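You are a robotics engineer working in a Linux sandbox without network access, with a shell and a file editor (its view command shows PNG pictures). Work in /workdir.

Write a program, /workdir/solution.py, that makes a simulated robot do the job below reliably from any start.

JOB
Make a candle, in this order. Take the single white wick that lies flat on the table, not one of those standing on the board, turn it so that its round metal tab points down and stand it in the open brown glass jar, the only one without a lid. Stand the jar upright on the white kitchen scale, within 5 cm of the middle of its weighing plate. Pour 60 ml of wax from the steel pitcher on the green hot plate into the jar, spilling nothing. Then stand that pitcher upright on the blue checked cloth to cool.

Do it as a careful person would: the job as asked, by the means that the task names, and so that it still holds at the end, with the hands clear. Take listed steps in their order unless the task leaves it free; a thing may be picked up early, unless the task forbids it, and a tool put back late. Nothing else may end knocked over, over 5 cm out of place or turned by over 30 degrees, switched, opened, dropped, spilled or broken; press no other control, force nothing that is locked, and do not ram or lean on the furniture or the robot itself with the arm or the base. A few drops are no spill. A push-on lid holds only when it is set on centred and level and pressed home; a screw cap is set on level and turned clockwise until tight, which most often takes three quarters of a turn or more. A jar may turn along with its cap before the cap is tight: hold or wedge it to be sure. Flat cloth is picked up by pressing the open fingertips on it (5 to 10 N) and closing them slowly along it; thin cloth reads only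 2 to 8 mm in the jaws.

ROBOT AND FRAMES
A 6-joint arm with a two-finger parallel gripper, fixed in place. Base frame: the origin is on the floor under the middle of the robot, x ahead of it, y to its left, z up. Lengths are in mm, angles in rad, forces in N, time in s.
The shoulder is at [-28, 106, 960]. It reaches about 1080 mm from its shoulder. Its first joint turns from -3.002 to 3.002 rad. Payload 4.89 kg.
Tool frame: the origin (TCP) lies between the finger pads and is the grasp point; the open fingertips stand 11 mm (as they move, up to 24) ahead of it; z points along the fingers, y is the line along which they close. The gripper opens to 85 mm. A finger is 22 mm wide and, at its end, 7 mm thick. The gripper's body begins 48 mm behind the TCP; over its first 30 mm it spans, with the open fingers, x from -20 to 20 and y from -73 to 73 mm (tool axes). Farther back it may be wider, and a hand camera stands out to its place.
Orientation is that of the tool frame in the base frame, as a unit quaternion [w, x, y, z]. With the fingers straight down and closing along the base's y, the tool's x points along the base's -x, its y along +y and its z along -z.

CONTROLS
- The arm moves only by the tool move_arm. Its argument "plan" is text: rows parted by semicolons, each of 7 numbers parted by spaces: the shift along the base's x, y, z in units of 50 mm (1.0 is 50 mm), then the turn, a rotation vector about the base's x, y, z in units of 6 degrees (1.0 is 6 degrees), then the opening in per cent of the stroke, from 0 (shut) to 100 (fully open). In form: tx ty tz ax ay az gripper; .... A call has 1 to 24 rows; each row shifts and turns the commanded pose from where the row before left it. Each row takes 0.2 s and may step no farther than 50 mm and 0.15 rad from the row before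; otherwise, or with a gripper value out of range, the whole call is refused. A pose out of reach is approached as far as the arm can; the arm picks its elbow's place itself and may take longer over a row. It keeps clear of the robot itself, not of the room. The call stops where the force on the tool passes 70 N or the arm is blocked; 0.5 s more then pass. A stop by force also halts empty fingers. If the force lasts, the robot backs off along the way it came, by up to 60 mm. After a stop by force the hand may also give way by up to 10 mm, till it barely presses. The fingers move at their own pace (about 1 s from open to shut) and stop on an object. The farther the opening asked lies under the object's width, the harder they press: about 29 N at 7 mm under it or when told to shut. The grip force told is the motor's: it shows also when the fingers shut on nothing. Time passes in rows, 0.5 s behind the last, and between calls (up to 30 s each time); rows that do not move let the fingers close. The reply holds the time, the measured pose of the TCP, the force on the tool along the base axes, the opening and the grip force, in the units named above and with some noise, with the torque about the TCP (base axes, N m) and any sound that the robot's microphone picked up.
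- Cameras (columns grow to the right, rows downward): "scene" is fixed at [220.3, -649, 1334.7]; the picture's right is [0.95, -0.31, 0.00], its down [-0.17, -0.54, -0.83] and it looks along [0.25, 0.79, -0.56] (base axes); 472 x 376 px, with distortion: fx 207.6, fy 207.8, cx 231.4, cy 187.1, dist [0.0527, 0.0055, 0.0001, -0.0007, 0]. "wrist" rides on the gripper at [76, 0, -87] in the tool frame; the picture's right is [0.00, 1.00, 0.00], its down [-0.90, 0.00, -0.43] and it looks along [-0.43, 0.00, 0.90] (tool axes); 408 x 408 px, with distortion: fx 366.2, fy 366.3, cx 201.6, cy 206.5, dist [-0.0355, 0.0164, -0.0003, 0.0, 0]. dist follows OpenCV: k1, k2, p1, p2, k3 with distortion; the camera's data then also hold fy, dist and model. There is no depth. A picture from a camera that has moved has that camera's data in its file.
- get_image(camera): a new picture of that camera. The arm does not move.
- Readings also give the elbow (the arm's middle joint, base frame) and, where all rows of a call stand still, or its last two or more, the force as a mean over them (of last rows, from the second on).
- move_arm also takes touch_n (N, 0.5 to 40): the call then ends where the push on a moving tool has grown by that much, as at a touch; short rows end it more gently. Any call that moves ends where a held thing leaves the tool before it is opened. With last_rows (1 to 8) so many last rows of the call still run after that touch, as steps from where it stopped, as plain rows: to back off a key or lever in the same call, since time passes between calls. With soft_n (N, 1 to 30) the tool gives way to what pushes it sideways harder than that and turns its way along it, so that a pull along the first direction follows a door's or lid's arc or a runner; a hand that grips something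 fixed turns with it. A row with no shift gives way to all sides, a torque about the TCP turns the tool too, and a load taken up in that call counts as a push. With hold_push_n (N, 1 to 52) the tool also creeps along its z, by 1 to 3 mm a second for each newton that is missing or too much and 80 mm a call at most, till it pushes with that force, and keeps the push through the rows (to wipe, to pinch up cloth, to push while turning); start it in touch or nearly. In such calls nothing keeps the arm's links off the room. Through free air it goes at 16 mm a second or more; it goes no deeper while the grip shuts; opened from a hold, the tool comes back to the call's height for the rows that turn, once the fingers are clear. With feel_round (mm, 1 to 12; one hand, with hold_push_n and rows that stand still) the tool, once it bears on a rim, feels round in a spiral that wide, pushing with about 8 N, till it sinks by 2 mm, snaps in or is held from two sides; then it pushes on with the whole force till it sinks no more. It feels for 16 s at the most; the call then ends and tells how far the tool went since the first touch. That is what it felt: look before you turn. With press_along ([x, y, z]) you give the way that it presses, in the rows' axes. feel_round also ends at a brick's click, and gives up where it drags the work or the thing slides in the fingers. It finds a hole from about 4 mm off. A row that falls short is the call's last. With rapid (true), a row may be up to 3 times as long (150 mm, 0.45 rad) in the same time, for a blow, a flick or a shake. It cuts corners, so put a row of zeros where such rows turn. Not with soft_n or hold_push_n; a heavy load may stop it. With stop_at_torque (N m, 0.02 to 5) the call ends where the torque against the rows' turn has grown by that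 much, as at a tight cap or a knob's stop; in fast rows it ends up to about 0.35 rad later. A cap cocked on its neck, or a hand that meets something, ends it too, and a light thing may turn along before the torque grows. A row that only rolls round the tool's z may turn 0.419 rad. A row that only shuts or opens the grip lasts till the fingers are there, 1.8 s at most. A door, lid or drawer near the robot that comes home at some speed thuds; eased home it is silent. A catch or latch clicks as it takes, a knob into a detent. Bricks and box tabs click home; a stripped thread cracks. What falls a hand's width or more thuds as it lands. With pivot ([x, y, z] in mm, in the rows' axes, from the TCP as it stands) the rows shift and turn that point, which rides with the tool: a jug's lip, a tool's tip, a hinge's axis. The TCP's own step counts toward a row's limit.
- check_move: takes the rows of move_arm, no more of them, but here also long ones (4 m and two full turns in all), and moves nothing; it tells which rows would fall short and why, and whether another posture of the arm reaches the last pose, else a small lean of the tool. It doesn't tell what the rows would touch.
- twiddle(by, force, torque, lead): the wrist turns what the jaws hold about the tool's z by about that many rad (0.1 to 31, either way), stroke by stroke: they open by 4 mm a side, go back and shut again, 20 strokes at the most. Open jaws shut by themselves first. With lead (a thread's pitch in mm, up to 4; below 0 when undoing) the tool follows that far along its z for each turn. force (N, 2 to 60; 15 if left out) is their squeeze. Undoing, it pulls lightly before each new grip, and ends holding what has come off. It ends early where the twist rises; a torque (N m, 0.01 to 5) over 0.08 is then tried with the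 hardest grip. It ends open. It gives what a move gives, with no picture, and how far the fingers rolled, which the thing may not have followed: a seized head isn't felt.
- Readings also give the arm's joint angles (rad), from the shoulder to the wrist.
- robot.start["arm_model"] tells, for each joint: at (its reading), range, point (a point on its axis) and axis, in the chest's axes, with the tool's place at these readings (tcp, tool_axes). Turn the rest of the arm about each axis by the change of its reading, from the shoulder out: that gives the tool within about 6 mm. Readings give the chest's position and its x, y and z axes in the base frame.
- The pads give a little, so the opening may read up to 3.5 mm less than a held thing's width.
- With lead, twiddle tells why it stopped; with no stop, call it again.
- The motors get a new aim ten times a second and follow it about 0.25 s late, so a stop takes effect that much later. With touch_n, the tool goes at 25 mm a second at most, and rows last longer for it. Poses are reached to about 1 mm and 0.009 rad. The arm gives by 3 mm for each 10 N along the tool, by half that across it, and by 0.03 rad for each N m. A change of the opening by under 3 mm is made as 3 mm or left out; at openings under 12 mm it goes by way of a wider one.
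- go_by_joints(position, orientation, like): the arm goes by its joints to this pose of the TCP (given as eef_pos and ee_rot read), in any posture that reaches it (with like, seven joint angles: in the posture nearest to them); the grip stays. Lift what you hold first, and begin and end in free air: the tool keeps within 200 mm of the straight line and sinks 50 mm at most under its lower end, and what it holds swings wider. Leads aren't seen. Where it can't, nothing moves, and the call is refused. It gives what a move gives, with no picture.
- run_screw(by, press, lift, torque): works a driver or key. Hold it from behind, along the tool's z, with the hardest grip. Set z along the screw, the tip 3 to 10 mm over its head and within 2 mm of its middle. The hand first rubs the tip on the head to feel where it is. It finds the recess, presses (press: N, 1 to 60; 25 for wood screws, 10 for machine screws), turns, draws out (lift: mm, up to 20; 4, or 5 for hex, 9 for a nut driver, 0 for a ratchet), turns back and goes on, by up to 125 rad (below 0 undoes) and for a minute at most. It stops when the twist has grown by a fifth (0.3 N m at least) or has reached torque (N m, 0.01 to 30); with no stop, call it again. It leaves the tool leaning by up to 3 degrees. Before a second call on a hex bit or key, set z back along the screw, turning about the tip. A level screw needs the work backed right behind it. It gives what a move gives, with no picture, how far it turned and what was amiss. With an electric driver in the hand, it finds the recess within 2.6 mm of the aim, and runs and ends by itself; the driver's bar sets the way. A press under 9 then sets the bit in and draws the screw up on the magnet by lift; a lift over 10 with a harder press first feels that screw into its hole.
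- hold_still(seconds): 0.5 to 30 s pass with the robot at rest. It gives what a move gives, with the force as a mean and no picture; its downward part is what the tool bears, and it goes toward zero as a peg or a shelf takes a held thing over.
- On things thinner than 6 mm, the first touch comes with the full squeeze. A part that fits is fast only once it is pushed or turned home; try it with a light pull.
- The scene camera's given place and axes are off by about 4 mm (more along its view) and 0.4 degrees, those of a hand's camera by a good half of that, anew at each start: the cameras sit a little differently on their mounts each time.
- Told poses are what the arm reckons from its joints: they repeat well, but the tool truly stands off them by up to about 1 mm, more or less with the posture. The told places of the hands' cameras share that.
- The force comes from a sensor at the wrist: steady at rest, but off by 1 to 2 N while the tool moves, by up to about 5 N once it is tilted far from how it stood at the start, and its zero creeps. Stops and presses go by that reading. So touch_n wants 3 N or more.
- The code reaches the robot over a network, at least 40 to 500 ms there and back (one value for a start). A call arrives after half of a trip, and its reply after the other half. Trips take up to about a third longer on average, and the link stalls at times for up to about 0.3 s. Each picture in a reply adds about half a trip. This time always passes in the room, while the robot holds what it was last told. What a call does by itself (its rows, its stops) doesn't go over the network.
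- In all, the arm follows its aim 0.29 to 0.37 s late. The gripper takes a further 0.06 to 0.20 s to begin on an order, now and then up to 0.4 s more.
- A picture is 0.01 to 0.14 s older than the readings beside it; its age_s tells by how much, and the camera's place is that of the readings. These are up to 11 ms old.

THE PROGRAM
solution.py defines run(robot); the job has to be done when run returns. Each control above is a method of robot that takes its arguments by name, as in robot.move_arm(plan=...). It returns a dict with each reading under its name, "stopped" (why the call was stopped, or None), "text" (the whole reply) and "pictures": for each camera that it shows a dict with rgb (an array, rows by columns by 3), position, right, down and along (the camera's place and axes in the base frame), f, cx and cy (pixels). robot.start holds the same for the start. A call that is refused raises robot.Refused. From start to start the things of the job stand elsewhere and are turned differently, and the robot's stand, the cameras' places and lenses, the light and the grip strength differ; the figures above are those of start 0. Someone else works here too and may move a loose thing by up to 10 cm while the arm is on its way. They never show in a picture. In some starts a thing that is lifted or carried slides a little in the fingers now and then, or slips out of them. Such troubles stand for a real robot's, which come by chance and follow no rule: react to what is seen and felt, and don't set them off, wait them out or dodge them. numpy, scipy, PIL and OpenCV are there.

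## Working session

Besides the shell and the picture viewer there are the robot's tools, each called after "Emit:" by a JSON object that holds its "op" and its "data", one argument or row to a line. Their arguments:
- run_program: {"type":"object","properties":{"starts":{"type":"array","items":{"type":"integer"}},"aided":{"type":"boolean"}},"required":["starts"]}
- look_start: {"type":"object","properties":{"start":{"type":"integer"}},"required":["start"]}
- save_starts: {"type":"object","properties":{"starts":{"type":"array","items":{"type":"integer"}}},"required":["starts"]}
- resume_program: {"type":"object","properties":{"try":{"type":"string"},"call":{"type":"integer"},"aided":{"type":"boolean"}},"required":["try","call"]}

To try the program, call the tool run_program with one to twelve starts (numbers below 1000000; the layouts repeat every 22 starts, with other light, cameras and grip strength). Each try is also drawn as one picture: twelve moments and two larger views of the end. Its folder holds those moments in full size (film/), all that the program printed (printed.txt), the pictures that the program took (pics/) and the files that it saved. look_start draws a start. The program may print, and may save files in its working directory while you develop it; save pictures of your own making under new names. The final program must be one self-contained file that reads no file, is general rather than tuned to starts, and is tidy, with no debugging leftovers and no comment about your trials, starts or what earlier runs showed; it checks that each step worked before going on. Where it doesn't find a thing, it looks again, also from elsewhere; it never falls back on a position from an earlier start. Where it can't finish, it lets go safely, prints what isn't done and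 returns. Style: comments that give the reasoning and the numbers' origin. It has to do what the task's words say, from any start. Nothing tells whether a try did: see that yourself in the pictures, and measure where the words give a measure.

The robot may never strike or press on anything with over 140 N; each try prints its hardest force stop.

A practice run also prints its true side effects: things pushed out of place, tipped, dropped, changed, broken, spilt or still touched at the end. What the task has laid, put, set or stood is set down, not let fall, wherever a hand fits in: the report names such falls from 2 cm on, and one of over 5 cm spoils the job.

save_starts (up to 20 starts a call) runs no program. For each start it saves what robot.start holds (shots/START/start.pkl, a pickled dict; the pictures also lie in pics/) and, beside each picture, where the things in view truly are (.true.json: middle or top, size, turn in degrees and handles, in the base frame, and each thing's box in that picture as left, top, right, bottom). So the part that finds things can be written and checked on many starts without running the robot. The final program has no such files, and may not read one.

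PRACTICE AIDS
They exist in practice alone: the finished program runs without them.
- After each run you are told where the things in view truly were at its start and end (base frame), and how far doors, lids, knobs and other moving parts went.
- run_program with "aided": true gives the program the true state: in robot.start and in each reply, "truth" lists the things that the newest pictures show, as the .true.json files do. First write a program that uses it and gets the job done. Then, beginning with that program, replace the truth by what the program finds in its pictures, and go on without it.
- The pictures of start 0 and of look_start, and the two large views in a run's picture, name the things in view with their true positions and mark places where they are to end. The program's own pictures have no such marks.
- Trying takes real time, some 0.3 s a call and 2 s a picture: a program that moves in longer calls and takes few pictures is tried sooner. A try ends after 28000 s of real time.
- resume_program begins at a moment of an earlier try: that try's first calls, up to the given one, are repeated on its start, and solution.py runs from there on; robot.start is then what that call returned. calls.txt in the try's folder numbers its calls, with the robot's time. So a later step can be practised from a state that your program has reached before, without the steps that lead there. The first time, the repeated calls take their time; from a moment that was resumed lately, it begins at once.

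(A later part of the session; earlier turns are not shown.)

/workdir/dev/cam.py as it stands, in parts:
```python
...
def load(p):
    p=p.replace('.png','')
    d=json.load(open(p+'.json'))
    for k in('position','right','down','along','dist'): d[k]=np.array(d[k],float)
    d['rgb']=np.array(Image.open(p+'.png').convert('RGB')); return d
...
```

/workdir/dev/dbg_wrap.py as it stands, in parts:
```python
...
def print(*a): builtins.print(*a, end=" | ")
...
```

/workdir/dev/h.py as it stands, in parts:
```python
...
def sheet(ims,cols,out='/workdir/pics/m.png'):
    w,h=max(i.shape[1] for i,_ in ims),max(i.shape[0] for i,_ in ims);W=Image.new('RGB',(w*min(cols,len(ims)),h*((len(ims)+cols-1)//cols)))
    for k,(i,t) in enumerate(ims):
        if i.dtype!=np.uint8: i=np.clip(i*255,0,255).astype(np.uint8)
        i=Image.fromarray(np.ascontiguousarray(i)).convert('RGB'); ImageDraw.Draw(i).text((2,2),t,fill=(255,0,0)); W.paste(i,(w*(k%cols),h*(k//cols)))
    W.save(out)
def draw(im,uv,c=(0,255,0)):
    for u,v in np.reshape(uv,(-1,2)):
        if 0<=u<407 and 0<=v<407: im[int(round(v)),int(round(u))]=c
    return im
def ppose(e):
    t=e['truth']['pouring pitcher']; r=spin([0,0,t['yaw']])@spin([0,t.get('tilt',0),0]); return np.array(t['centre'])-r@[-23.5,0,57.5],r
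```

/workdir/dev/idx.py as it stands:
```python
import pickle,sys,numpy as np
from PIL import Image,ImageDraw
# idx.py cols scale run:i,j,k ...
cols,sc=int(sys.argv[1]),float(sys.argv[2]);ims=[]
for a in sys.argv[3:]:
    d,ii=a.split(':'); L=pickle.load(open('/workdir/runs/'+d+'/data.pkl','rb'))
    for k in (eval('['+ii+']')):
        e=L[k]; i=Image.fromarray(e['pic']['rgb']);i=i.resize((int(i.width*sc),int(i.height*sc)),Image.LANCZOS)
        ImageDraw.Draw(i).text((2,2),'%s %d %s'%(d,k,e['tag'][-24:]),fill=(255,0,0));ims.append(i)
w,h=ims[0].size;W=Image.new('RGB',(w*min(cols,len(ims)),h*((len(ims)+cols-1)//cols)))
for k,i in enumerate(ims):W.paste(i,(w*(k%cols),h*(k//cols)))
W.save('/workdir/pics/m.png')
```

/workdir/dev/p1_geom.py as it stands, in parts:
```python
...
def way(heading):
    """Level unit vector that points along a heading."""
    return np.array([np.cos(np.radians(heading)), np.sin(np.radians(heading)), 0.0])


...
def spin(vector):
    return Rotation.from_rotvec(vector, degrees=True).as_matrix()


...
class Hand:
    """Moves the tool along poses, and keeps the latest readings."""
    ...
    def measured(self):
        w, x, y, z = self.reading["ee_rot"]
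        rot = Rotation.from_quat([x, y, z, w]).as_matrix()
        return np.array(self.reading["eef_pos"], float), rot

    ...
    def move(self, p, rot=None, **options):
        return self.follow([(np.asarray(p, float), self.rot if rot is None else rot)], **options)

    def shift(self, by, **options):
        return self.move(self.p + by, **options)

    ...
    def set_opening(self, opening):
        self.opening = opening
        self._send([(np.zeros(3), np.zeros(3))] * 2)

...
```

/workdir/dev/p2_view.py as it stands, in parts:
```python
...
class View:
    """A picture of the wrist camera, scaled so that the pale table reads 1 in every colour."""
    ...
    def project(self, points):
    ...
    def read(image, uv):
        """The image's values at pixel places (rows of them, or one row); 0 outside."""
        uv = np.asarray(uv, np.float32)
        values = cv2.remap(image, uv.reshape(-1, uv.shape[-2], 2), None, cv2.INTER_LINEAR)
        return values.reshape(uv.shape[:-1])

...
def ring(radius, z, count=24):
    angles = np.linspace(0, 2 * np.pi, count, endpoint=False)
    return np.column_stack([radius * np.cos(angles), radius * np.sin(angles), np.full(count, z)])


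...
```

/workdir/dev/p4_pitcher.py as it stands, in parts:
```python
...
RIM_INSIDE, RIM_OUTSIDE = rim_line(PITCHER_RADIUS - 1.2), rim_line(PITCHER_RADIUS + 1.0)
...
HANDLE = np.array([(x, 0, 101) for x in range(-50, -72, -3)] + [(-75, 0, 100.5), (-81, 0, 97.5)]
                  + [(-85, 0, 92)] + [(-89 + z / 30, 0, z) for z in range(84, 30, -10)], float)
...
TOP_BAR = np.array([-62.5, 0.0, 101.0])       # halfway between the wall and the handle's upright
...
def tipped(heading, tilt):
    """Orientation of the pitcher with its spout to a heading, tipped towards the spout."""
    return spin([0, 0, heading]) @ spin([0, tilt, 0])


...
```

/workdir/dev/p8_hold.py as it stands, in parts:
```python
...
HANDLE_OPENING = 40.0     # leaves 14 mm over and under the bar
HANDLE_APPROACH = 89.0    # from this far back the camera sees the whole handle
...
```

```bash
cd /workdir && python3 - <<'E'
import pickle,glob,numpy as np
for d in sorted(glob.glob('/workdir/runs/*')):
    if int(d.split('/')[-1][:3])<38: continue
    try: L=pickle.load(open(d+'/data.pkl','rb'))
    except Exception as e: continue
    for i,e in enumerate(L):
        for n,r in e.get('res',[]):
            if n=='fit_handle':
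                print(d.split('/')[-1], i, None if r is None else np.round(r,1), 'next widths', [round(x['width'],1) for x in L[i+1:i+5]], 'zoom %.3f'%e.get('zoom',0))
E
python3 dev/idx.py 3 1.2 052_start2057:29,30,31 052_start2030:-7,-6,-5
```

```text
043_start21 10 [ 0.9 -0.1 -1.7 -0.2] next widths [12.4, 12.4, 12.4, 12.4] zoom 1.025
043_start21 12 [ 0.5  6.6 -0.3 -5.4] next widths [12.4, 12.4, 12.4, 12.4] zoom 1.025
043_start21 14 [ 0.8  2.2  0.4 -1.8] next widths [12.4, 12.4, 12.4, 12.4] zoom 1.025
043_start21 16 [ 0.8 -1.  -1.2 -3.7] next widths [12.4, 12.4, 12.4, 12.4] zoom 1.025
043_start21 18 [ 0.8 -1.9 -1.6 -0.4] next widths [12.4, 12.4, 12.4, 12.4] zoom 1.025
043_start21 20 [ 1.  -3.4 -3.9  1. ] next widths [12.4, 12.4, 12.4, 12.4] zoom 1.025
043_start21 22 [ 1.6 -2.1 -5.   3.6] next widths [12.4, 12.4, 13.6, 85.1] zoom 1.025
043_start21 24 None next widths [13.6, 85.1, 85.1, 85.1] zoom 1.025
043_start21 25 None next widths [85.1, 85.1, 85.1, 85.1] zoom 1.025
043_start21 77 [ 1.2  0.2 -1.7 -0.5] next widths [12.4, 12.4, 12.4, 12.4] zoom 1.025
043_start21 79 [ 0.6  9.3  0.3 -6.6] next widths [12.4, 12.4, 12.4, 12.4] zoom 1.025
043_start21 81 [ 0.5  1.1 -0.2 -4. ] next widths [12.4, 12.4, 12.4, 12.4] zoom 1.025
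043_start21 83 [ 0.1 -0.4 -0.6 -1. ] next widths [12.4, 12.4, 12.4, 12.4] zoom 1.025
043_start21 85 [ 0.7 -2.7 -2.6 -0.2] next widths [12.4, 12.4, 12.9, 85.1] zoom 1.025
043_start21 87 None next widths [12.9, 85.1, 85.1, 85.1] zoom 1.025
043_start21 88 None next widths [85.1, 85.1, 85.1, 85.1] zoom 1.025
044_start21 10 [ 1.4  0.9 -0.6 -0.2] next widths [12.9, 12.4, 13.6, 13.6] zoom 1.022
045_start21 10 [ 1.4  0.6 -0.6  0.2] next widths [10.8, 10.8, 10.8, 10.8] zoom 1.028
046_start22 23 [ 4.7 -1.4 -3.   0.9] next widths [10.5, 10.5, 10.5, 10.5] zoom 1.028
046_start4 28 [-0.8 -0.9 -0.4  0.7] next widths [9.6, 9.6, 9.6, 9.6] zoom 1.010
047_start23 43 [ 3.4 -3.5 -0.7  1. ] next widths [15.2, 14.9, 14.9, 14.9] zoom 1.010
047_start23 55 [ 2.  -3.  -0.5  0.7] next widths [10.6, 10.6, 10.6, 85.1] zoom 1.010
047_start23 65 [ 2.3 -3.4 -0.6  1.3] next widths [10.6, 10.6, 10.6] zoom 1.010
047_start25 29 [ 3.1 -0.  -2.8 -0. ] next widths [10.5, 10.5, 10.5, 10.5] zoom 1.028
047_start8 63 [ 4.1 -0.3 -1.7  0.5] next widths [16.0, 16.0, 16.0, 15.7] zoom 1.032
047_start8 85 [ 2.1 -0.5 -1.8  0.7] next widths [10.2, 10.2, 10.2, 10.2] zoom 1.032
047_start8 107 [ 2.6 -1.4 -1.8  0.3] next widths [10.2, 10.2, 10.2, 10.2] zoom 1.032
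048_start1013 27 [ 4.6 -2.4 -3.7  0.6] next widths [10.5, 10.5, 10.0, 10.0] zoom 1.012
048_start1014 31 [ 3.  -1.2 -0.6  1. ] next widths [9.9, 9.9, 9.9, 9.9] zoom 1.005
048_start1020 28 [ 1.4 -1.6 -1.8  0.8] next widths [10.0, 10.0, 10.0, 10.0] zoom 1.018
052_start2004 31 [-0.7  0.3 -1.6  0.4] next widths [9.7, 9.7, 9.7, 9.7] zoom 1.020
052_start2013 30 [ 2.6  0.1 -3.4 -1.7] next widths [10.0, 10.0, 10.0, 10.0] zoom 1.025
052_start2015 33 [ 0.6  0.5 -2.9  0.2] next widths [9.6, 9.3, 9.3, 9.3] zoom 1.017
052_start2030 27 [ 1.4 -0.5  1.1  0.3] next widths [10.2, 10.2, 9.9, 9.9] zoom 1.030
052_start2042 25 [-0.3  0.8 -0.5  0.2] next widths [13.2, 12.8, 12.8, 12.4] zoom 1.032
052_start2057 30 [-0.8 -8.4  1.7  0.4] next widths [14.8, 14.8, 14.8, 14.8] zoom 1.018
```

View /workdir/pics/m.png

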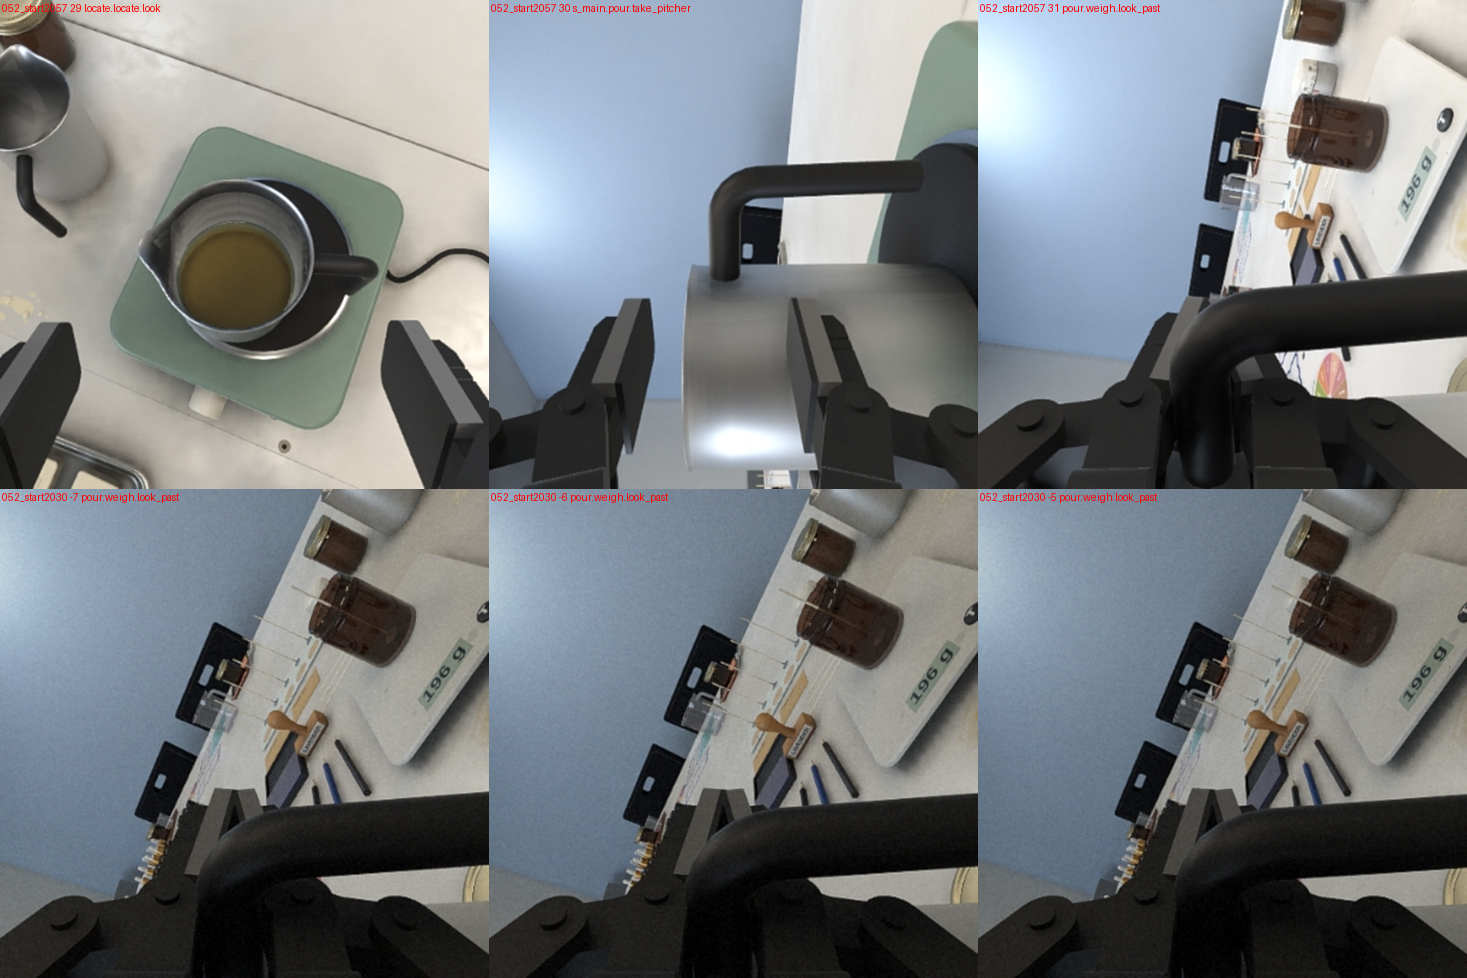

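```bash
cd /workdir && cat dev/h.py | head -40; cat dev/p2_view.py dev/p7_look.py
```

```text
import pickle,glob,sys,re,time,numpy as np,cv2
from PIL import Image,ImageDraw
for f in ('p1_geom','p2_view','p3_find','p4_pitcher','p5_scale','p6_misc'):
    try: exec(compile(open('/workdir/dev/%s.py'%f).read(),f,'exec'))
    except FileNotFoundError: pass
RUNS=sorted(glob.glob('/workdir/runs/01[89]_*'))+['/workdir/runs/013_start5','/workdir/runs/013_start1']
def entries(rx,runs=None):
    for d in runs or RUNS:
        for e in pickle.load(open(d+'/data.pkl','rb')):
            if re.fullmatch(rx,e['tag']):
                e['name']=d.split('/')[-1].replace('start','')+' '+e['tag']; e['v']=View(e['pic'],e['pose'],e['width'],e.get('zoom',1.0)); yield e
def cen(e,n):
    t=e['truth'].get(n); return None if t is None else np.array(t.get('centre',t.get('top')))
def sheet(ims,cols,out='/workdir/pics/m.png'):
    w,h=max(i.shape[1] for i,_ in ims),max(i.shape[0] for i,_ in ims);W=Image.new('RGB',(w*min(cols,len(ims)),h*((len(ims)+cols-1)//cols)))
    for k,(i,t) in enumerate(ims):
        if i.dtype!=np.uint8: i=np.clip(i*255,0,255).astype(np.uint8)
        i=Image.fromarray(np.ascontiguousarray(i)).convert('RGB'); ImageDraw.Draw(i).text((2,2),t,fill=(255,0,0)); W.paste(i,(w*(k%cols),h*(k//cols)))
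    W.save(out)
def draw(im,uv,c=(0,255,0)):
    for u,v in np.reshape(uv,(-1,2)):
        if 0<=u<407 and 0<=v<407: im[int(round(v)),int(round(u))]=c
    return im
def ppose(e):
    t=e['truth']['pouring pitcher']; r=spin([0,0,t['yaw']])@spin([0,t.get('tilt',0),0]); return np.array(t['centre'])-r@[-23.5,0,57.5],r


# ---------------------------------------------------------------------------------------------
# Pictures
# ---------------------------------------------------------------------------------------------


def blur(image, sigma):
    return cv2.GaussianBlur(image, (0, 0), max(sigma, 0.3))


def box_corners(xs, ys, zs):
    return np.array([(x, y, z) for x in xs for y in ys for z in zs], float)


def normals(uv):
    """Unit vectors across a line of pixels; they point out of a loop that runs clockwise."""
    return unit(np.gradient(uv, axis=-2))[..., ::-1] * [1, -1]


class View:
    """A picture of the wrist camera, scaled so that the pale table reads 1 in every colour."""

    def __init__(self, picture, tool, width, zoom=1.0):
        self.at = np.array(picture["position"], float)
        self.axes = unit(np.array([picture["right"], picture["down"], picture["along"]], float))
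        self.focal = zoom * np.array([picture["f"], picture.get("fy", picture["f"])])
        self.centre = np.array([picture["cx"], picture["cy"]])
        self.dist = np.array(picture.get("dist", np.zeros(5)), float)
        self.tool = tool
        rgb = np.asarray(picture["rgb"], np.float32)
        self.free = np.ones(rgb.shape[:2], np.float32)        # 1 where the room is in sight
        self._hide_fingers(width)
        # The table is the commonest bright thing in sight, so it tells exposure and colour cast.
        pixels = rgb[self.free > 0]
        low, high = np.percentile(pixels.sum(1), [65, 92])
        white = np.median(pixels[(pixels.sum(1) >= low) & (pixels.sum(1) <= high)], axis=0)
        self.colour = (rgb / white).astype(np.float32)
        self.grey = self.colour.mean(2)
        red, green, blue = cv2.split(np.log(blur(self.colour, 1.2) + 0.04))
        self.redness, self.yellowness = red - green, green - blue
        self.shade = blur(np.log(self.grey + 0.08), 0.9)      # edges count by their ratio

    def _hide_fingers(self, width):
        """Each finger is taken as three boxes: the pad, its backing and the linkage."""
        p, rot = self.tool
        half, tip = width / 2, TIP - 13 * (width / STROKE) ** 2
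        for side in (1, -1):
            for box in (box_corners((-12, 12), (half - 1, half + 9), (tip - 60, tip + 1)),
                        box_corners((-13, 13), (half + 4, half + 17), (tip - 60, tip - 9)),
                        box_corners((-17, 17), (half - 1, 75), (-55, tip - 51))):
                self.hide(p + box * [1, side, 1] @ rot.T)
        self.free = cv2.erode(self.free, np.ones((5, 5), np.uint8), borderValue=0)

    def hide(self, points):
        """Leave out what lies behind a convex body."""
        outline = cv2.convexHull(np.round(self.project(points)).astype(np.int32))
        cv2.fillConvexPoly(self.free, outline, 0)

    def project(self, points):
        q = (np.asarray(points, float) - self.at) @ self.axes.T
        x, y = np.moveaxis(np.clip(q[..., :2] / np.maximum(q[..., 2:], 1e-3), -2, 2), -1, 0)
        k1, k2, p1, p2, k3 = self.dist
        r = x * x + y * y
        stretch = 1 + np.minimum(r, 1) * (k1 + np.minimum(r, 1) * (k2 + np.minimum(r, 1) * k3))
        return self.centre + self.focal * np.stack(
            [x * stretch + 2 * p1 * x * y + p2 * (r + 2 * x * x),
             y * stretch + 2 * p2 * x * y + p1 * (r + 2 * y * y)], -1)

    @staticmethod
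    def read(image, uv):
        """The image's values at pixel places (rows of them, or one row); 0 outside."""
        uv = np.asarray(uv, np.float32)
        values = cv2.remap(image, uv.reshape(-1, uv.shape[-2], 2), None, cv2.INTER_LINEAR)
        return values.reshape(uv.shape[:-1])

    def sample(self, image, points):
        return self.read(image, self.project(points))

    def sees(self, points):
        return self.sample(self.free, points) > 0.99

    def aim(self, z):
        """Where the picture's middle meets a height, and how far around that it shows."""
        along = self.axes[2]
        distance = (self.at[2] - z) / max(-along[2], 0.5)
        return level(self.at + along * distance, z), 0.7 * distance

    def plan(self, image, points, step, fill):
        """The image resampled on a grid of points (step in mm), and which of them are seen."""
        pixel = np.linalg.norm(points.mean((0, 1)) - self.at) / self.focal[0]
        uv = self.project(points)
        seen = self.read(self.free, uv) > 0.99
        flat = self.read(blur(image, 0.4 * step / pixel), uv)
        return np.where(seen, flat, fill).astype(np.float32), seen

    def scale(self, points):
        """Pixels for each mm at these places."""
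        return self.focal[0] / np.linalg.norm(points - self.at, axis=-1, keepdims=True)

    def contrast(self, uv, gap=1.5, offset=0.0):
        """Change of shade across a line of pixels (or beside it), and where it is seen."""
        left, right = (uv + (offset + side * gap) * normals(uv) for side in (-1, 1))
        seen = np.minimum(self.read(self.free, left), self.read(self.free, right)) > 0.99
        return self.read(self.shade, right) - self.read(self.shade, left), seen


def grid(middle, heading, reach_along, reach_across, step):
    """Level grid of points about a middle; rows advance along the heading, columns to its left."""
    a, b = (step * np.arange(-round(r / step), round(r / step) + 1)
            for r in (reach_along, reach_across))
    return middle + a[:, None, None] * way(heading) + b[None, :, None] * way(heading + 90)


def ring(radius, z, count=24):
    angles = np.linspace(0, 2 * np.pi, count, endpoint=False)
    return np.column_stack([radius * np.cos(angles), radius * np.sin(angles), np.full(count, z)])


def peaks(scores, count, spacing):
    """Indices of the highest scores of a map that keep a spacing (in cells) from each other."""
    scores, found = scores.copy(), []
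    for _ in range(count):
        row, column = np.unravel_index(scores.argmax(), scores.shape)
        found.append((row, column))
        scores[max(row - spacing, 0):row + spacing + 1,
               max(column - spacing, 0):column + spacing + 1] = -np.inf
    return found


def climb(score, start, steps, halvings=4):
    """Pattern search for a nearby maximum; gives the place and its score."""
    x, steps = np.array(start, float), np.array(steps, float)
    moves = [np.array(m) - 1 for m in np.ndindex((3,) * len(x)) if 0 < sum(k != 1 for k in m) <= 2]
    best = score(x)
    for _ in range(halvings):
        for _ in range(12):
            value, move = max(((score(x + m * steps), m) for m in moves), key=lambda c: c[0])
            if value <= best:
                break
            x, best = x + move * steps, value
        steps /= 2
    return x, best


# ---------------------------------------------------------------------------------------------
# Looking around
# ---------------------------------------------------------------------------------------------

HIGH = 1000.0             # at this height of the TCP the hand clears the pitcher on the hot plate
SAFE_SLACK = 0.1          # room (rad) that a planned pose has to leave to every joint

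# For a close look at each thing: its finder, the height to aim at, the distance, and the
# camera's tilt.  The jar is seen a little from the side, so that a wick in it shows as a line.
THINGS = {"wick": (find_wick, 0, 260, 0),
          "jar": (find_jar, JAR_HEIGHT, 260, 18),
          "scale": (find_scale, 0, 350, 10),
          "hot plate": (find_hot_plate, 0, 370, 15),
          "pitcher": (find_pitcher, PITCHER_HEIGHT, 255, 15),
          "cloth": (find_cloth, 0, 520, 10)}

# Distance and bearing from the shoulder, and camera height over the table.  One picture shows
# about half a metre, so the first five cover the table in reach; the rest lie in between.
SURVEY = [(530, -3, 470), (600, 22, 500), (820, 25, 540), (1040, -2, 560), (840, -26, 560),
          (600, -35, 500), (780, 0, 500), (450, 10, 380), (560, 42, 450), (850, 40, 500),
          (1020, 12, 520), (1000, -16, 520)]


class Lookout:
    """Takes the camera to places, and remembers where each thing was last seen."""

    def __init__(self, hand):
        self.hand = hand
        self.known = {}
        self.spots = cycle(SURVEY)

    def look(self, target, distance, tilt):
        """A picture of a place, from the handiest pose; the camera tilts more if it has to."""
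        model = self.hand.model
        now = model.joints(self.hand.p, self.hand.rot)
        bearing, options = heading_of(target - model.base), []
        for more, turn, on_top in product((0, 8, 16, 24), range(-60, 61, 15), (False, True)):
            heading, lean = bearing + turn, tilt + more
            rot = attitude(heading, lean + (CAMERA_LEAN if on_top else -CAMERA_LEAN), on_top)
            p = target - distance * attitude(heading, lean)[:, 2] - rot @ CAMERA_AT
            if model.slack([(p, rot), (level(p, max(p[2], HIGH)), rot)]) > 1.5 * SAFE_SLACK:
                effort = 0 if now is None else np.abs(model.joints(p, rot) - now).max()
                options.append((more + abs(turn) / 8 + 4 * effort, p, rot))
        if not options:
            raise Trouble("a place to look from lies out of reach")
        _, p, rot = min(options, key=lambda option: option[0])
        self.hand.travel(p, rot, min(HIGH, p[2]) if apart(p, self.hand.p) < 150 else HIGH)
        return self.hand.view()

    def survey(self, names):
        """Look the table over till these things are sighted, each time from further spots."""
        for _ in SURVEY:
            if all(name in self.known for name in names):
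                return
            radius, bearing, height = next(self.spots)
            view = self.look(level(self.hand.model.base + radius * way(bearing), TABLE), height, 0)
            for name, (find, *_) in THINGS.items():
                if name not in self.known and (found := find(view)):
                    self.known[name] = found
        missing = [name for name in names if name not in self.known]
        if missing:
            raise Trouble("not found: " + ", ".join(missing))

    def resting(self, name):
        """The last place of a thing, at the height of what it stands on."""
        at = self.known[name].at
        if name == "jar" and "scale" in self.known:
            return level(at, PAN if apart(at, self.known["scale"].at) < 90 else TABLE)
        return at

    def locate(self, name):
        """A thing's place from a fresh close look, and that picture.

        If it isn't where it was, the camera draws back; after that the table is surveyed anew.
        """
        find, height, distance, tilt = THINGS[name]
        wide = False
        for _ in range(7):
            self.survey([name])
            near = self.resting(name)
            view = self.look(near + height * UP, distance + 150 * wide, tilt)
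            found = find(view, near)
            if found:
                self.known[name] = found
                if not wide and apart(found.at, near) < 45:       # else look again, well centred
                    return found, view
            elif wide:
                del self.known[name]
            wide = not found and not wide
        raise Trouble(f"the {name} could not be made out")
```

```bash
cd /workdir && cat > dev/t50.py <<'E'
exec(open('/workdir/dev/h.py').read())
L=pickle.load(open('/workdir/runs/052_start2057/data.pkl','rb'))
ims=[]
def V(e): return View(e['pic'],e['pose'],e['width'],e['zoom'])
for i in (28,29):
    e=L[i]; v=V(e); at,h,s=e['res'][-1][1]; im=e['pic']['rgb'].copy()
    r=spin([0,0,h]); draw(im,v.project(at+RIM_INSIDE@r.T)); draw(im,v.project(at+HANDLE@r.T)); draw(im,v.project(at+ring(48,0,60)),(255,0,0))
    ims.append((cv2.resize(im,None,fx=2,fy=2,interpolation=cv2.INTER_NEAREST),str(i)))
e=L[30]; v=V(e); im=e['pic']['rgb'].copy(); x=e['res'][-1][1]
draw(im,v.project(at+RIM_INSIDE@r.T)); draw(im,v.project(at+HANDLE@r.T)); draw(im,v.project(at+ring(48,0,60)),(255,0,0))
line = TOP_BAR + x[:3] + (HANDLE - TOP_BAR) @ tipped(x[3], 0).T
draw(im,v.project(at+line@r.T),(255,255,0))
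ims.append((cv2.resize(im,None,fx=2,fy=2,interpolation=cv2.INTER_NEAREST),'30'))
e=L[31]; ims.append((cv2.resize(e['pic']['rgb'],None,fx=2,fy=2,interpolation=cv2.INTER_CUBIC),'31'))
sheet(ims,2)
E
python3 dev/t50.py
```

```text
(no output)
```

View /workdir/pics/m.png

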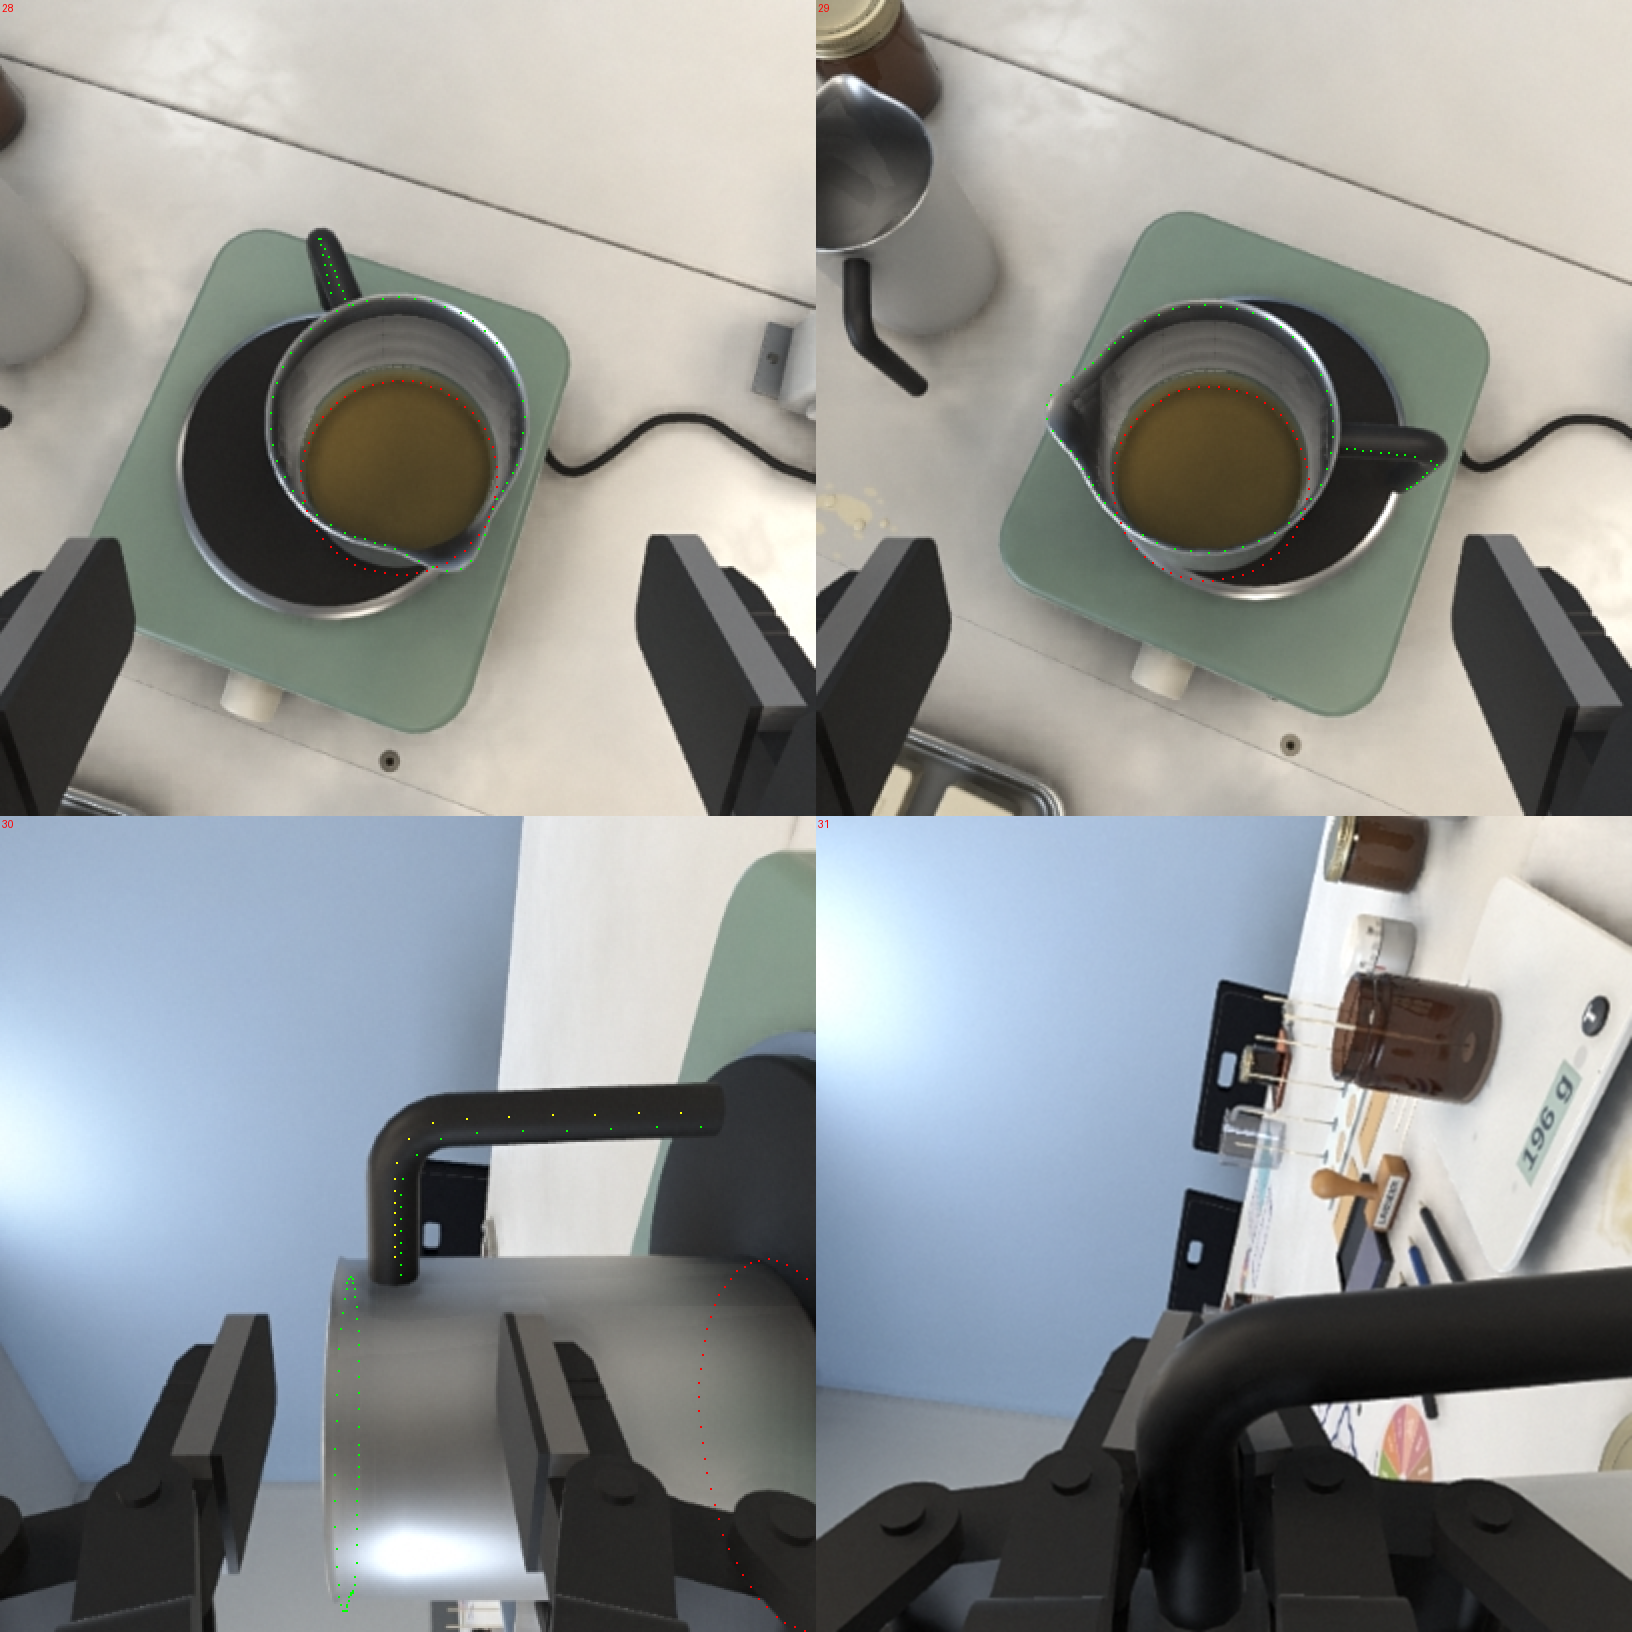

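```bash
cd /workdir && sed -n 108,122p runs/052_start2057/calls.txt; cat dev/build.sh; cat > dev/depth_test.py <<'E'


def run(robot):
    hand = Hand(robot)
    hand.opening = HANDLE_OPENING
    def bar():
        r = robot.get_image(camera="wrist")
        ts = [t for t in r.get("truth") or [] if t["name"] == "pouring pitcher"]
        if not ts: return None
        t = min(ts, key=lambda t: np.linalg.norm(np.array(t["centre"]) - hand.p))
        rot = spin([0, 0, t["yaw"]])
        b = np.array(t["centre"]) - rot @ [-23.5, 0, 57.5] + rot @ TOP_BAR
        p, tool = hand.measured()
        return np.round((b - p) @ tool, 1), t["yaw"]
    print("before", bar())
    hand.shift(-0.8 * way(106))
    p0, z = hand.p + HANDLE_APPROACH * hand.rot[:, 2], hand.rot[:, 2].copy()
    for extra in (-4, 0, 2, 4, 6, 9, 12, 15, 18, 21):
        hand.move(p0 + extra * z, speed=25, touch=5)
        b = bar()
        hand.set_opening(0)
        print(extra, b, "width %.1f force %.0f" % (hand.width, hand.reading["gripper_force"]), np.round(hand.reading["force"], 1))
        hand.set_opening(HANDLE_OPENING)
E
sh dev/build.sh depth_test.py
```

```text
108 200.0 s move_arm
109 201.7 s move_arm
110 206.0 s move_arm
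111 206.1 s get_image
112 207.9 s move_arm
113 211.4 s go_by_joints
114 213.1 s move_arm
115 213.2 s get_image
116 214.3 s move_arm
117 218.6 s move_arm
118 220.4 s move_arm
119 222.3 s move_arm
120 224.8 s move_arm
121 230.3 s move_arm
122 232.9 s move_arm
cd /workdir/dev; cat p1_geom.py p2_view.py p3_find.py p5_scale.py p6_misc.py p4_pitcher.py p7_look.py p8_hold.py p9_job.py "$@" > ../solution.py; python -m py_compile ../solution.py && wc -l ../solution.py
1522 ../solution.py
```

Emit:
{"op": "resume_program", "data": {
  "try": "052_start2057",
  "call": 115,
  "aided": true
}}

```text
start 2057: the program ran to its end; ended at 262 s after 42 calls; force stops 0; side effects: none; picture: runs/053_start2057/film.png
truly, at the start (base frame, mm): waxed wick middle [495.0, 106.0, 745.0], turned -90.0 degrees; candle jar middle [434.0, 240.0, 783.0], turned 116.0 degrees; kitchen scale pan top [778.0, 490.0, 758.0], turned -90.0 degrees; pouring pitcher middle [1040.0, 90.0, 871.0], turned -139.0 degrees; cleaning cloth middle [700.0, -237.0, 741.0], its own corners [[565.0, -115.0, 741.0], [579.0, -371.0, 741.0], [834.0, -360.0, 741.0], [823.0, -101.0, 742.0]], 100% lying open; teaspoon middle [660.0, -20.0, 747.0], turned -80.0 degrees
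truly, at the end (base frame, mm): candle jar middle [795.0, 499.0, 801.0], turned 37.0 degrees; kitchen scale pan top [778.0, 490.0, 758.0], turned -90.0 degrees; pouring pitcher middle [1002.0, 102.0, 871.0], turned 109.0 degrees; cleaning cloth middle [700.0, -237.0, 741.0], its own corners [[565.0, -115.0, 741.0], [579.0, -371.0, 741.0], [834.0, -360.0, 741.0], [823.0, -101.0, 742.0]], 100% lying open; hot plate middle [1020.0, 110.0, 777.0], turned -90.0 degrees; heat dial middle [894.0, 110.0, 771.0], turned to 0.0 degrees (shut 0.0, open 150.0); hot plate cord middle [1106.0, -96.0, 748.0]; hot plate plug middle [1138.0, -180.0, 802.0], turned -90.0 degrees; pouring pitcher middle [1039.0, 338.0, 797.0], turned 30.0 degrees; petal bowl middle [770.0, -10.0, 768.0], turned -90.0 degrees; soy wax block middle [778.0, 172.0, 751.0], turned -90.0 degrees; soy wax block middle [775.0, 230.0, 751.0], turned -88.0 degrees; soy wax block middle [728.0, 172.0, 751.0], turned -84.0 degrees; wax tray middle [750.0, 230.0, 749.0], turned -87.0 degrees; soy wax block middle [772.0, 288.0, 751.0], turned -86.0 degrees; soy wax block middle [725.0, 230.0, 751.0], turned -82.0 degrees
truly, parts that move: heat dial turns from 0 (shut) to 150 (open) degrees: 0 at the start, 0 to 0 on the way, 0 at the end; spray bottle trigger turns from 0 (shut) to 20 (open) degrees: -0 at the start, -0 to -0 on the way, -0 at the end
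before (array([ 4.6,  0.1, 77.8]), 109.0)
-4 (array([ 3.6,  0. , -7. ]), 109.0) width 12.9 force 30 [-2.6  1.7  8.2]
0 (array([  5.1,  -0.2, -12.2]), 108.0) width 14.8 force 25 [-3.1  2.   8.4]
2 (array([  4.3,   0. , -14.3]), 108.0) width 15.2 force 24 [-4.1  0.2  9.7]
4 (array([  4.3,   0.3, -16. ]), 107.0) width 14.0 force 24 [-3.5 -0.2  9.1]
6 (array([  4.1,  -0.1, -19.3]), 106.0) width 10.9 force 25 [-2.4  0.8  6.8]
9 (array([  4. ,   0.3, -22. ]), 106.0) width 9.8 force 25 [-2.6  0.7  6.6]
12 (array([  2.8,   0.1, -24.5]), 106.0) width 9.8 force 25 [-2.9  1.7  6.8]
15 (array([  2.4,   0. , -25.9]), 107.0) width 9.8 force 25 [-2.5  1.7  6.8]
18 (array([  2.8,  -0.4, -28.4]), 107.0) width 9.8 force 25 [-3.   2.3  7.4]
21 (array([  2.2,   0.3, -30. ]), 108.0) width 10.1 force 26 [-2.9  1.   6.8]
```

```bash
cd /workdir && cat > dev/t51.py <<'E'
exec(open('/workdir/dev/h.py').read())
for d in ['045_start21','046_start22','046_start4','047_start23','047_start24','047_start25','047_start8']:
    try: L=pickle.load(open('/workdir/runs/'+d+'/data.pkl','rb'))
    except Exception as ex: print(d,ex); continue
    def bar(e):
        b,r=ppose(e); p,tool=e['pose']; return np.round((b+r@TOP_BAR-p)@tool,1)
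    for i,e in enumerate(L):
        for n,r in e['res']:
            if n=='fit_handle':
                print(d,'fit',np.round(r,1),'true bar in tool',bar(e),'zoom %.3f'%e['zoom'],' | held:',*['%s w%.1f'%(bar(x),x['width']) for x in L[i+1:i+8] if 'dwell' in x['tag']][:2])
E
python3 dev/t51.py
```

```text
045_start21 fit [ 1.4  0.6 -0.6  0.2] true bar in tool [-0.5  0.9 74.5] zoom 1.028  | held:
046_start22 fit [ 4.7 -1.4 -3.   0.9] true bar in tool [-0.9  0.4 71.2] zoom 1.028  | held: [ -1.   -1.2 -17.6] w10.5 [ -1.   -0.1 -16.9] w10.5
046_start4 fit [-0.8 -0.9 -0.4  0.7] true bar in tool [ 0.2  0.8 67.5] zoom 1.010  | held: [ -0.3  -1.4 -19.6] w9.6 [ -0.3  -2.3 -21. ] w9.6
047_start23 fit [ 3.4 -3.5 -0.7  1. ] true bar in tool [-0.2  0.5 73.1] zoom 1.010  | held: [ -7.7  -0.  -20.4] w14.9
047_start23 fit [ 2.  -3.  -0.5  0.7] true bar in tool [ 0.8  1.3 71.5] zoom 1.010  | held:
047_start23 fit [ 2.3 -3.4 -0.6  1.3] true bar in tool [-1.1  1.1 71.8] zoom 1.010  | held:
047_start25 fit [ 3.1 -0.  -2.8 -0. ] true bar in tool [-1.   0.6 71.9] zoom 1.028  | held: [  1.5  -2.1 -20.5] w10.5 [  1.4  -2.9 -20.7] w10.5
047_start8 fit [ 4.1 -0.3 -1.7  0.5] true bar in tool [-1.   0.6 70. ] zoom 1.032  | held: [ -8.7   0.3 -19.5] w16.0 [ -9.    0.5 -19.5] w15.7
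047_start8 fit [ 2.1 -0.5 -1.8  0.7] true bar in tool [ 1.4  0.8 71.5] zoom 1.032  | held: [  2.3  -1.8 -21.4] w10.2 [  2.   -1.6 -20.8] w10.2
047_start8 fit [ 2.6 -1.4 -1.8  0.3] true bar in tool [ 0.3  0.3 71.2] zoom 1.032  | held: [  1.5  -1.3 -20.6] w10.2 [  2.   -1.4 -21.7] w10.2
```

```bash
cd /workdir && for d in runs/048_* runs/052_*; do echo "== $d"; cat $d/printed.txt; echo; done
```

```text
== runs/048_start1013
196>53.0/52.8 w10.5 | 196>56.8/57.0 w10.0 | 196>61.0/61.0 w10.0 | 228>62.7/62.9 w10.0 | Poured 54 g of wax, which is 61 ml. | The candle is made. | pics 34 zoom 1.012 sink [None] lean [3, 0] | 
== runs/048_start1014
196>53.0/53.1 w9.9 | 196>57.1/56.8 w9.9 | 196>60.8/60.6 w9.9 | 210>63.8/63.9 w9.9 | 242>64.4/64.4 w9.9 | Poured 52 g of wax, which is 59 ml. | The candle is made. | pics 39 zoom 1.005 sink [-0.5, -1.0, -0.5, -1.0, 0.0, -0.5, 0.0, 0.0] lean [2, 0] | 
== runs/048_start1020
196>53.0/52.8 w10.0 | 196>56.8/57.1 w10.0 | 198>61.1/60.9 w10.0 | 234>62.2/61.8 w10.0 | 245>62.1/62.5 w10.0 | Poured 57 g of wax, which is 65 ml. | The candle is made. | pics 36 zoom 1.018 sink [0.5, 0.5, 1.0, 1.0, 0.5, 0.5, 0.5] lean [3, 0] | 
== runs/052_start2004
grip 10.1/34N | 196>53.0/53.0 w9.7 -0.11 -0.02 | 196>57.0/57.1 w9.7 +0.56 -0.29 +0.16 +0.16 +0.16 | 196>61.1/61.1 w9.7 +0.04 +0.00 | 225>63.1/63.2 w9.7 -0.13 +0.19 +0.12 | 246>63.5/63.3 w9.7 -0.15 -0.14 | Poured 51 g of wax, which is 58 ml. | The candle is made. | pics 39 zoom 1.020 sink [1.0, 1.0, 0.5, 0.5, 1.0, 1.5, 0.5, 1.0] lean [0, 0] | 
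== runs/052_start2013
grip 10.4/30N | 196>53.0/53.1 w10.0 -0.39 +0.23 +0.23 -0.00 | 196>57.1/57.2 w10.0 +0.08 +0.10 | 202>61.1/60.9 w10.0 -0.01 -0.13 | 241>61.6/61.5 w10.0 -0.26 +0.41 -0.12 | Poured 56 g of wax, which is 64 ml. | The candle is made. | pics 37 zoom 1.025 sink [2.5, 3.0, 3.0, 3.0, 3.0, 3.5, 3.5, 3.0] lean [0, 3] | 
== runs/052_start2015
Trouble (stand the wick in the jar): the wick caught on the jar | grip 9.6/32N | 196>53.0/53.1 w9.3 -0.21 +0.67 -0.55 +0.15 | 196>57.1/57.0 w9.3 -0.16 +0.25 +0.31 -0.13 | 217>59.7/59.7 w9.3 -0.01 -0.23 +0.45 +0.01 | 243>60.2/60.2 w9.3 -0.16 +0.28 +0.20 +0.06 | Poured 54 g of wax, which is 61 ml. | The candle is made. | pics 40 zoom 1.017 sink [-0.5, -0.5, -1.0, -0.5, -0.5] lean [None, 0, 0] | 
== runs/052_start2030
grip 10.9/28N | 196>53.0/53.0 w10.2 +0.02 -0.01 | 196>57.0/57.1 w9.9 -0.06 +0.11 | 196>61.1/61.0 w9.9 +0.06 -0.13 | 206>64.5/64.5 w9.9 -0.03 +0.16 +0.16 -0.05 | 244>64.9/65.0 w9.9 +0.14 -0.20 +0.14 | Poured 52 g of wax, which is 59 ml. | The candle is made. | pics 35 zoom 1.030 sink [-4.0, -3.0, -4.0, -3.5, -3.5, -4.0, -4.5] lean [3, 3] | 
== runs/052_start2042
grip 10.4/35N | 196>53.0/52.9 w13.2 +0.36 -0.26 -0.13 | 196>56.9/56.6 w12.8 -0.07 +0.32 -0.20 +0.27 -0.29 | 196>60.6/60.7 w12.4 -0.20 +0.51 +0.03 | 210>63.9/63.7 w12.4 -0.14 +0.33 -0.16 +0.23 -0.25 | 235>64.8/65.2 w12.0 +0.30 -0.18 -0.18 +0.17 +0.41 | 245>65.5/65.5 w12.0 -0.12 +0.09 | 245>65.9/65.8 w12.0 -0.03 -0.09 | 246>66.0/65.9 w12.0 -0.15 -0.23 +0.33 +0.26 -0.12 | Poured 53 g of wax, which is 60 ml. | The candle is made. | pics 36 zoom 1.032 sink [1.0, 1.5, 1.5] lean [0, 0] | 
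== runs/052_start2057
grip 15.2/23N | 196>53.0/52.8 w14.8 +0.16 +0.40 -0.10 | 196>56.8/56.5 w14.8 +0.04 +0.17 +0.17 -0.34 -0.34 | 196>60.5/60.6 w14.8 -0.05 -0.16 +0.44 +0.11 | 196>64.6/64.7 w14.8 -0.02 +0.09 | 196>68.7/68.7 w14.4 -0.07 +0.04 | Trouble (pour 60 ml of wax): no more wax reaches the jar | Not done: pour 60 ml of wax; stand the pitcher on the cloth | pics 37 zoom 1.018 sink [-5.0, -5.0, -4.5, -4.5, -5.0, -4.0, -4.0, -4.0] lean [0, 0] | 
```

```bash
cd /workdir && python3 - <<'E'
import pickle,numpy as np
L=pickle.load(open('/workdir/runs/052_start2015/data.pkl','rb'))
for i,e in enumerate(L[:22]):
    print(i,e['tag'][-30:],'t%.0f w%.1f'%(e['time'],e['width']),e['pose'][0].round(),np.round(e['force'],1),[(n,(np.round(r[0],1),np.round(r[1],1)) if isinstance(r,tuple) else r) for n,r in e['res'] if r is not None or 'held' in n or 'lean' in n])
E
sed -n 28,62p runs/052_start2015/calls.txt | tr '\n' ';'
```

```text
0 locate.survey.look t2 w85.2 [ 620.  -29. 1098.] [-0.3  0.1 -0.9] [('find_wick', (array([494.2,  10.2, 745. ]), np.float64(24.2)))]
1 locate.survey.look t10 w85.2 [ 645.  237. 1129.] [-0.1  0.2 -0.1] [('find_jar', (array([531.9, 269.4, 740. ]), np.float64(0.0)))]
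2 locate.locate.look t13 w85.2 [518. 261. 977.] [0.5 0.5 0.3] [('find_jar', (array([533.2, 269. , 740. ]), np.float64(0.0)))]
3 stand_wick.survey.look t20 w85.2 [ 779.  326. 1169.] [0.5 0.  0.5] [('read_scale', 0), ('find_scale', (array([785.1, 391.8, 758. ]), np.float64(-0.5)))]
4 stand_wick.survey.look t24 w85.2 [ 950.  -72. 1163.] [ 1.4 -0.1  1.4] [('find_hot_plate', (array([1024.1,    9.7,  814. ]), np.float64(0.0))), ('find_pitcher', (array([1014.4,   18.2,  814. ]), np.float64(-158.0))), ('find_pitcher', (array([1014.4,   18.2,  814. ]), np.float64(-158.0)))]
5 stand_wick.survey.look t29 w85.2 [ 784. -362. 1189.] [0.7 0.1 1.1] [('find_cloth', (array([ 711.2, -337.4,  740. ]), np.int64(0)))]
6 locate.locate.look t34 w85.2 [463.  10. 894.] [0.5 0.1 1.9] [('find_wick', (array([497.1,   5.7, 745. ]), np.float64(23.8)))]
7 stand_wick.take_wick.turn_wick t40 w24.3 [497.   6. 824.] [0.  0.3 0. ] [('find_wick', (array([498.9,   7.6, 745. ]), np.float64(23.5)))]
8 locate.locate.look t57 w85.2 [466.   6. 894.] [ 1.1 -0.2  1.7] [('find_wick', (array([498.1,   4.8, 745. ]), np.float64(44.2)))]
9 e_as_main.stand_wick.take_wick t63 w24.0 [462. -30. 800.] [ 1.  -0.3  1.9] [('find_wick', (array([499.9,   8.3, 745. ]), np.float64(44.2)))]
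10 e_as_main.stand_wick.take_wick t70 w2.4 [465. -26. 765.] [1.  0.  2.3] [('find_held_wick', array([48.95,  1.5 ]))]
11 _as_main.stand_wick.place_wick t77 w2.4 [498. 289. 990.] [ 0.4 -0.1  0.6] [('find_jar', (array([535.4, 271. , 740. ]), np.float64(0.0)))]
12 _as_main.stand_wick.place_wick t79 w2.4 [510. 285. 959.] [ 0.7 -0.7  2.7] [('find_held_wick', array([28.45, -6.75]))]
13 locate.locate.look t101 w85.2 [470. 234. 958.] [ 1.1 -0.1  2.2] [('find_jar', (array([539.7, 268.6, 740. ]), np.float64(0.0))), ('wick_lean', None)]
14 locate.locate.look t107 w85.2 [467.   5. 894.] [1.  0.1 1.5] [('find_wick', (array([499.3,   5.2, 745. ]), np.float64(44.5)))]
15 e_as_main.stand_wick.take_wick t114 w24.3 [464. -29. 800.] [ 1.3 -0.3  1.3] [('find_wick', (array([501.4,   8.8, 745. ]), np.float64(44.8)))]
16 e_as_main.stand_wick.take_wick t120 w2.4 [466. -26. 765.] [ 1.3 -0.6  2.3] [('find_held_wick', array([49.9,  4. ]))]
17 _as_main.stand_wick.place_wick t127 w2.4 [505. 289. 990.] [ 0.5 -0.6  0.4] [('find_jar', (array([536.1, 270.3, 740. ]), np.float64(0.0)))]
18 _as_main.stand_wick.place_wick t129 w2.4 [513. 283. 959.] [ 0.7 -0.9  2.3] [('find_held_wick', array([49.1 ,  4.25]))]
19 locate.locate.look t147 w85.2 [522. 262. 977.] [-0.3  0.5 -0.2] [('find_jar', (array([534.4, 268.2, 740. ]), np.float64(0.0))), ('wick_lean', np.float64(8.103207011311657e-05))]
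20 locate.locate.look t153 w85.2 [746. 372. 995.] [-0.3 -0.3  0.4] [('read_scale', 0), ('find_scale', (array([777.1, 392. , 758. ]), np.float64(0.0)))]
21 locate.locate.look t158 w85.2 [521. 260. 977.] [-0.5  0.2 -0.2] [('find_jar', (array([534. , 268.4, 740. ]), np.float64(0.0)))]
28 52.9 s move_arm;29 54.7 s move_arm;30 57.0 s move_arm;31 57.0 s get_image;32 59.5 s move_arm;33 61.8 s move_arm;34 63.4 s move_arm;35 63.4 s get_image;36 66.1 s move_arm;37 67.9 s move_arm;38 69.7 s move_arm;39 69.7 s get_image;40 71.3 s move_arm;41 72.8 s move_arm;42 76.8 s move_arm;43 76.9 s get_image;44 78.8 s move_arm;45 78.9 s get_image;46 80.4 s move_arm;47 82.8 s move_arm;48 84.0 s move_arm;49 88.3 s move_arm;50 90.2 s move_arm;51 92.1 s move_arm;52 93.7 s move_arm;53 94.8 s move_arm;54 97.5 s move_arm;55 100.2 s move_arm;56 101.3 s move_arm;57 101.4 s get_image;58 103.9 s move_arm;59 105.9 s move_arm;60 107.2 s move_arm;61 107.3 s get_image;62 109.8 s move_arm;
```

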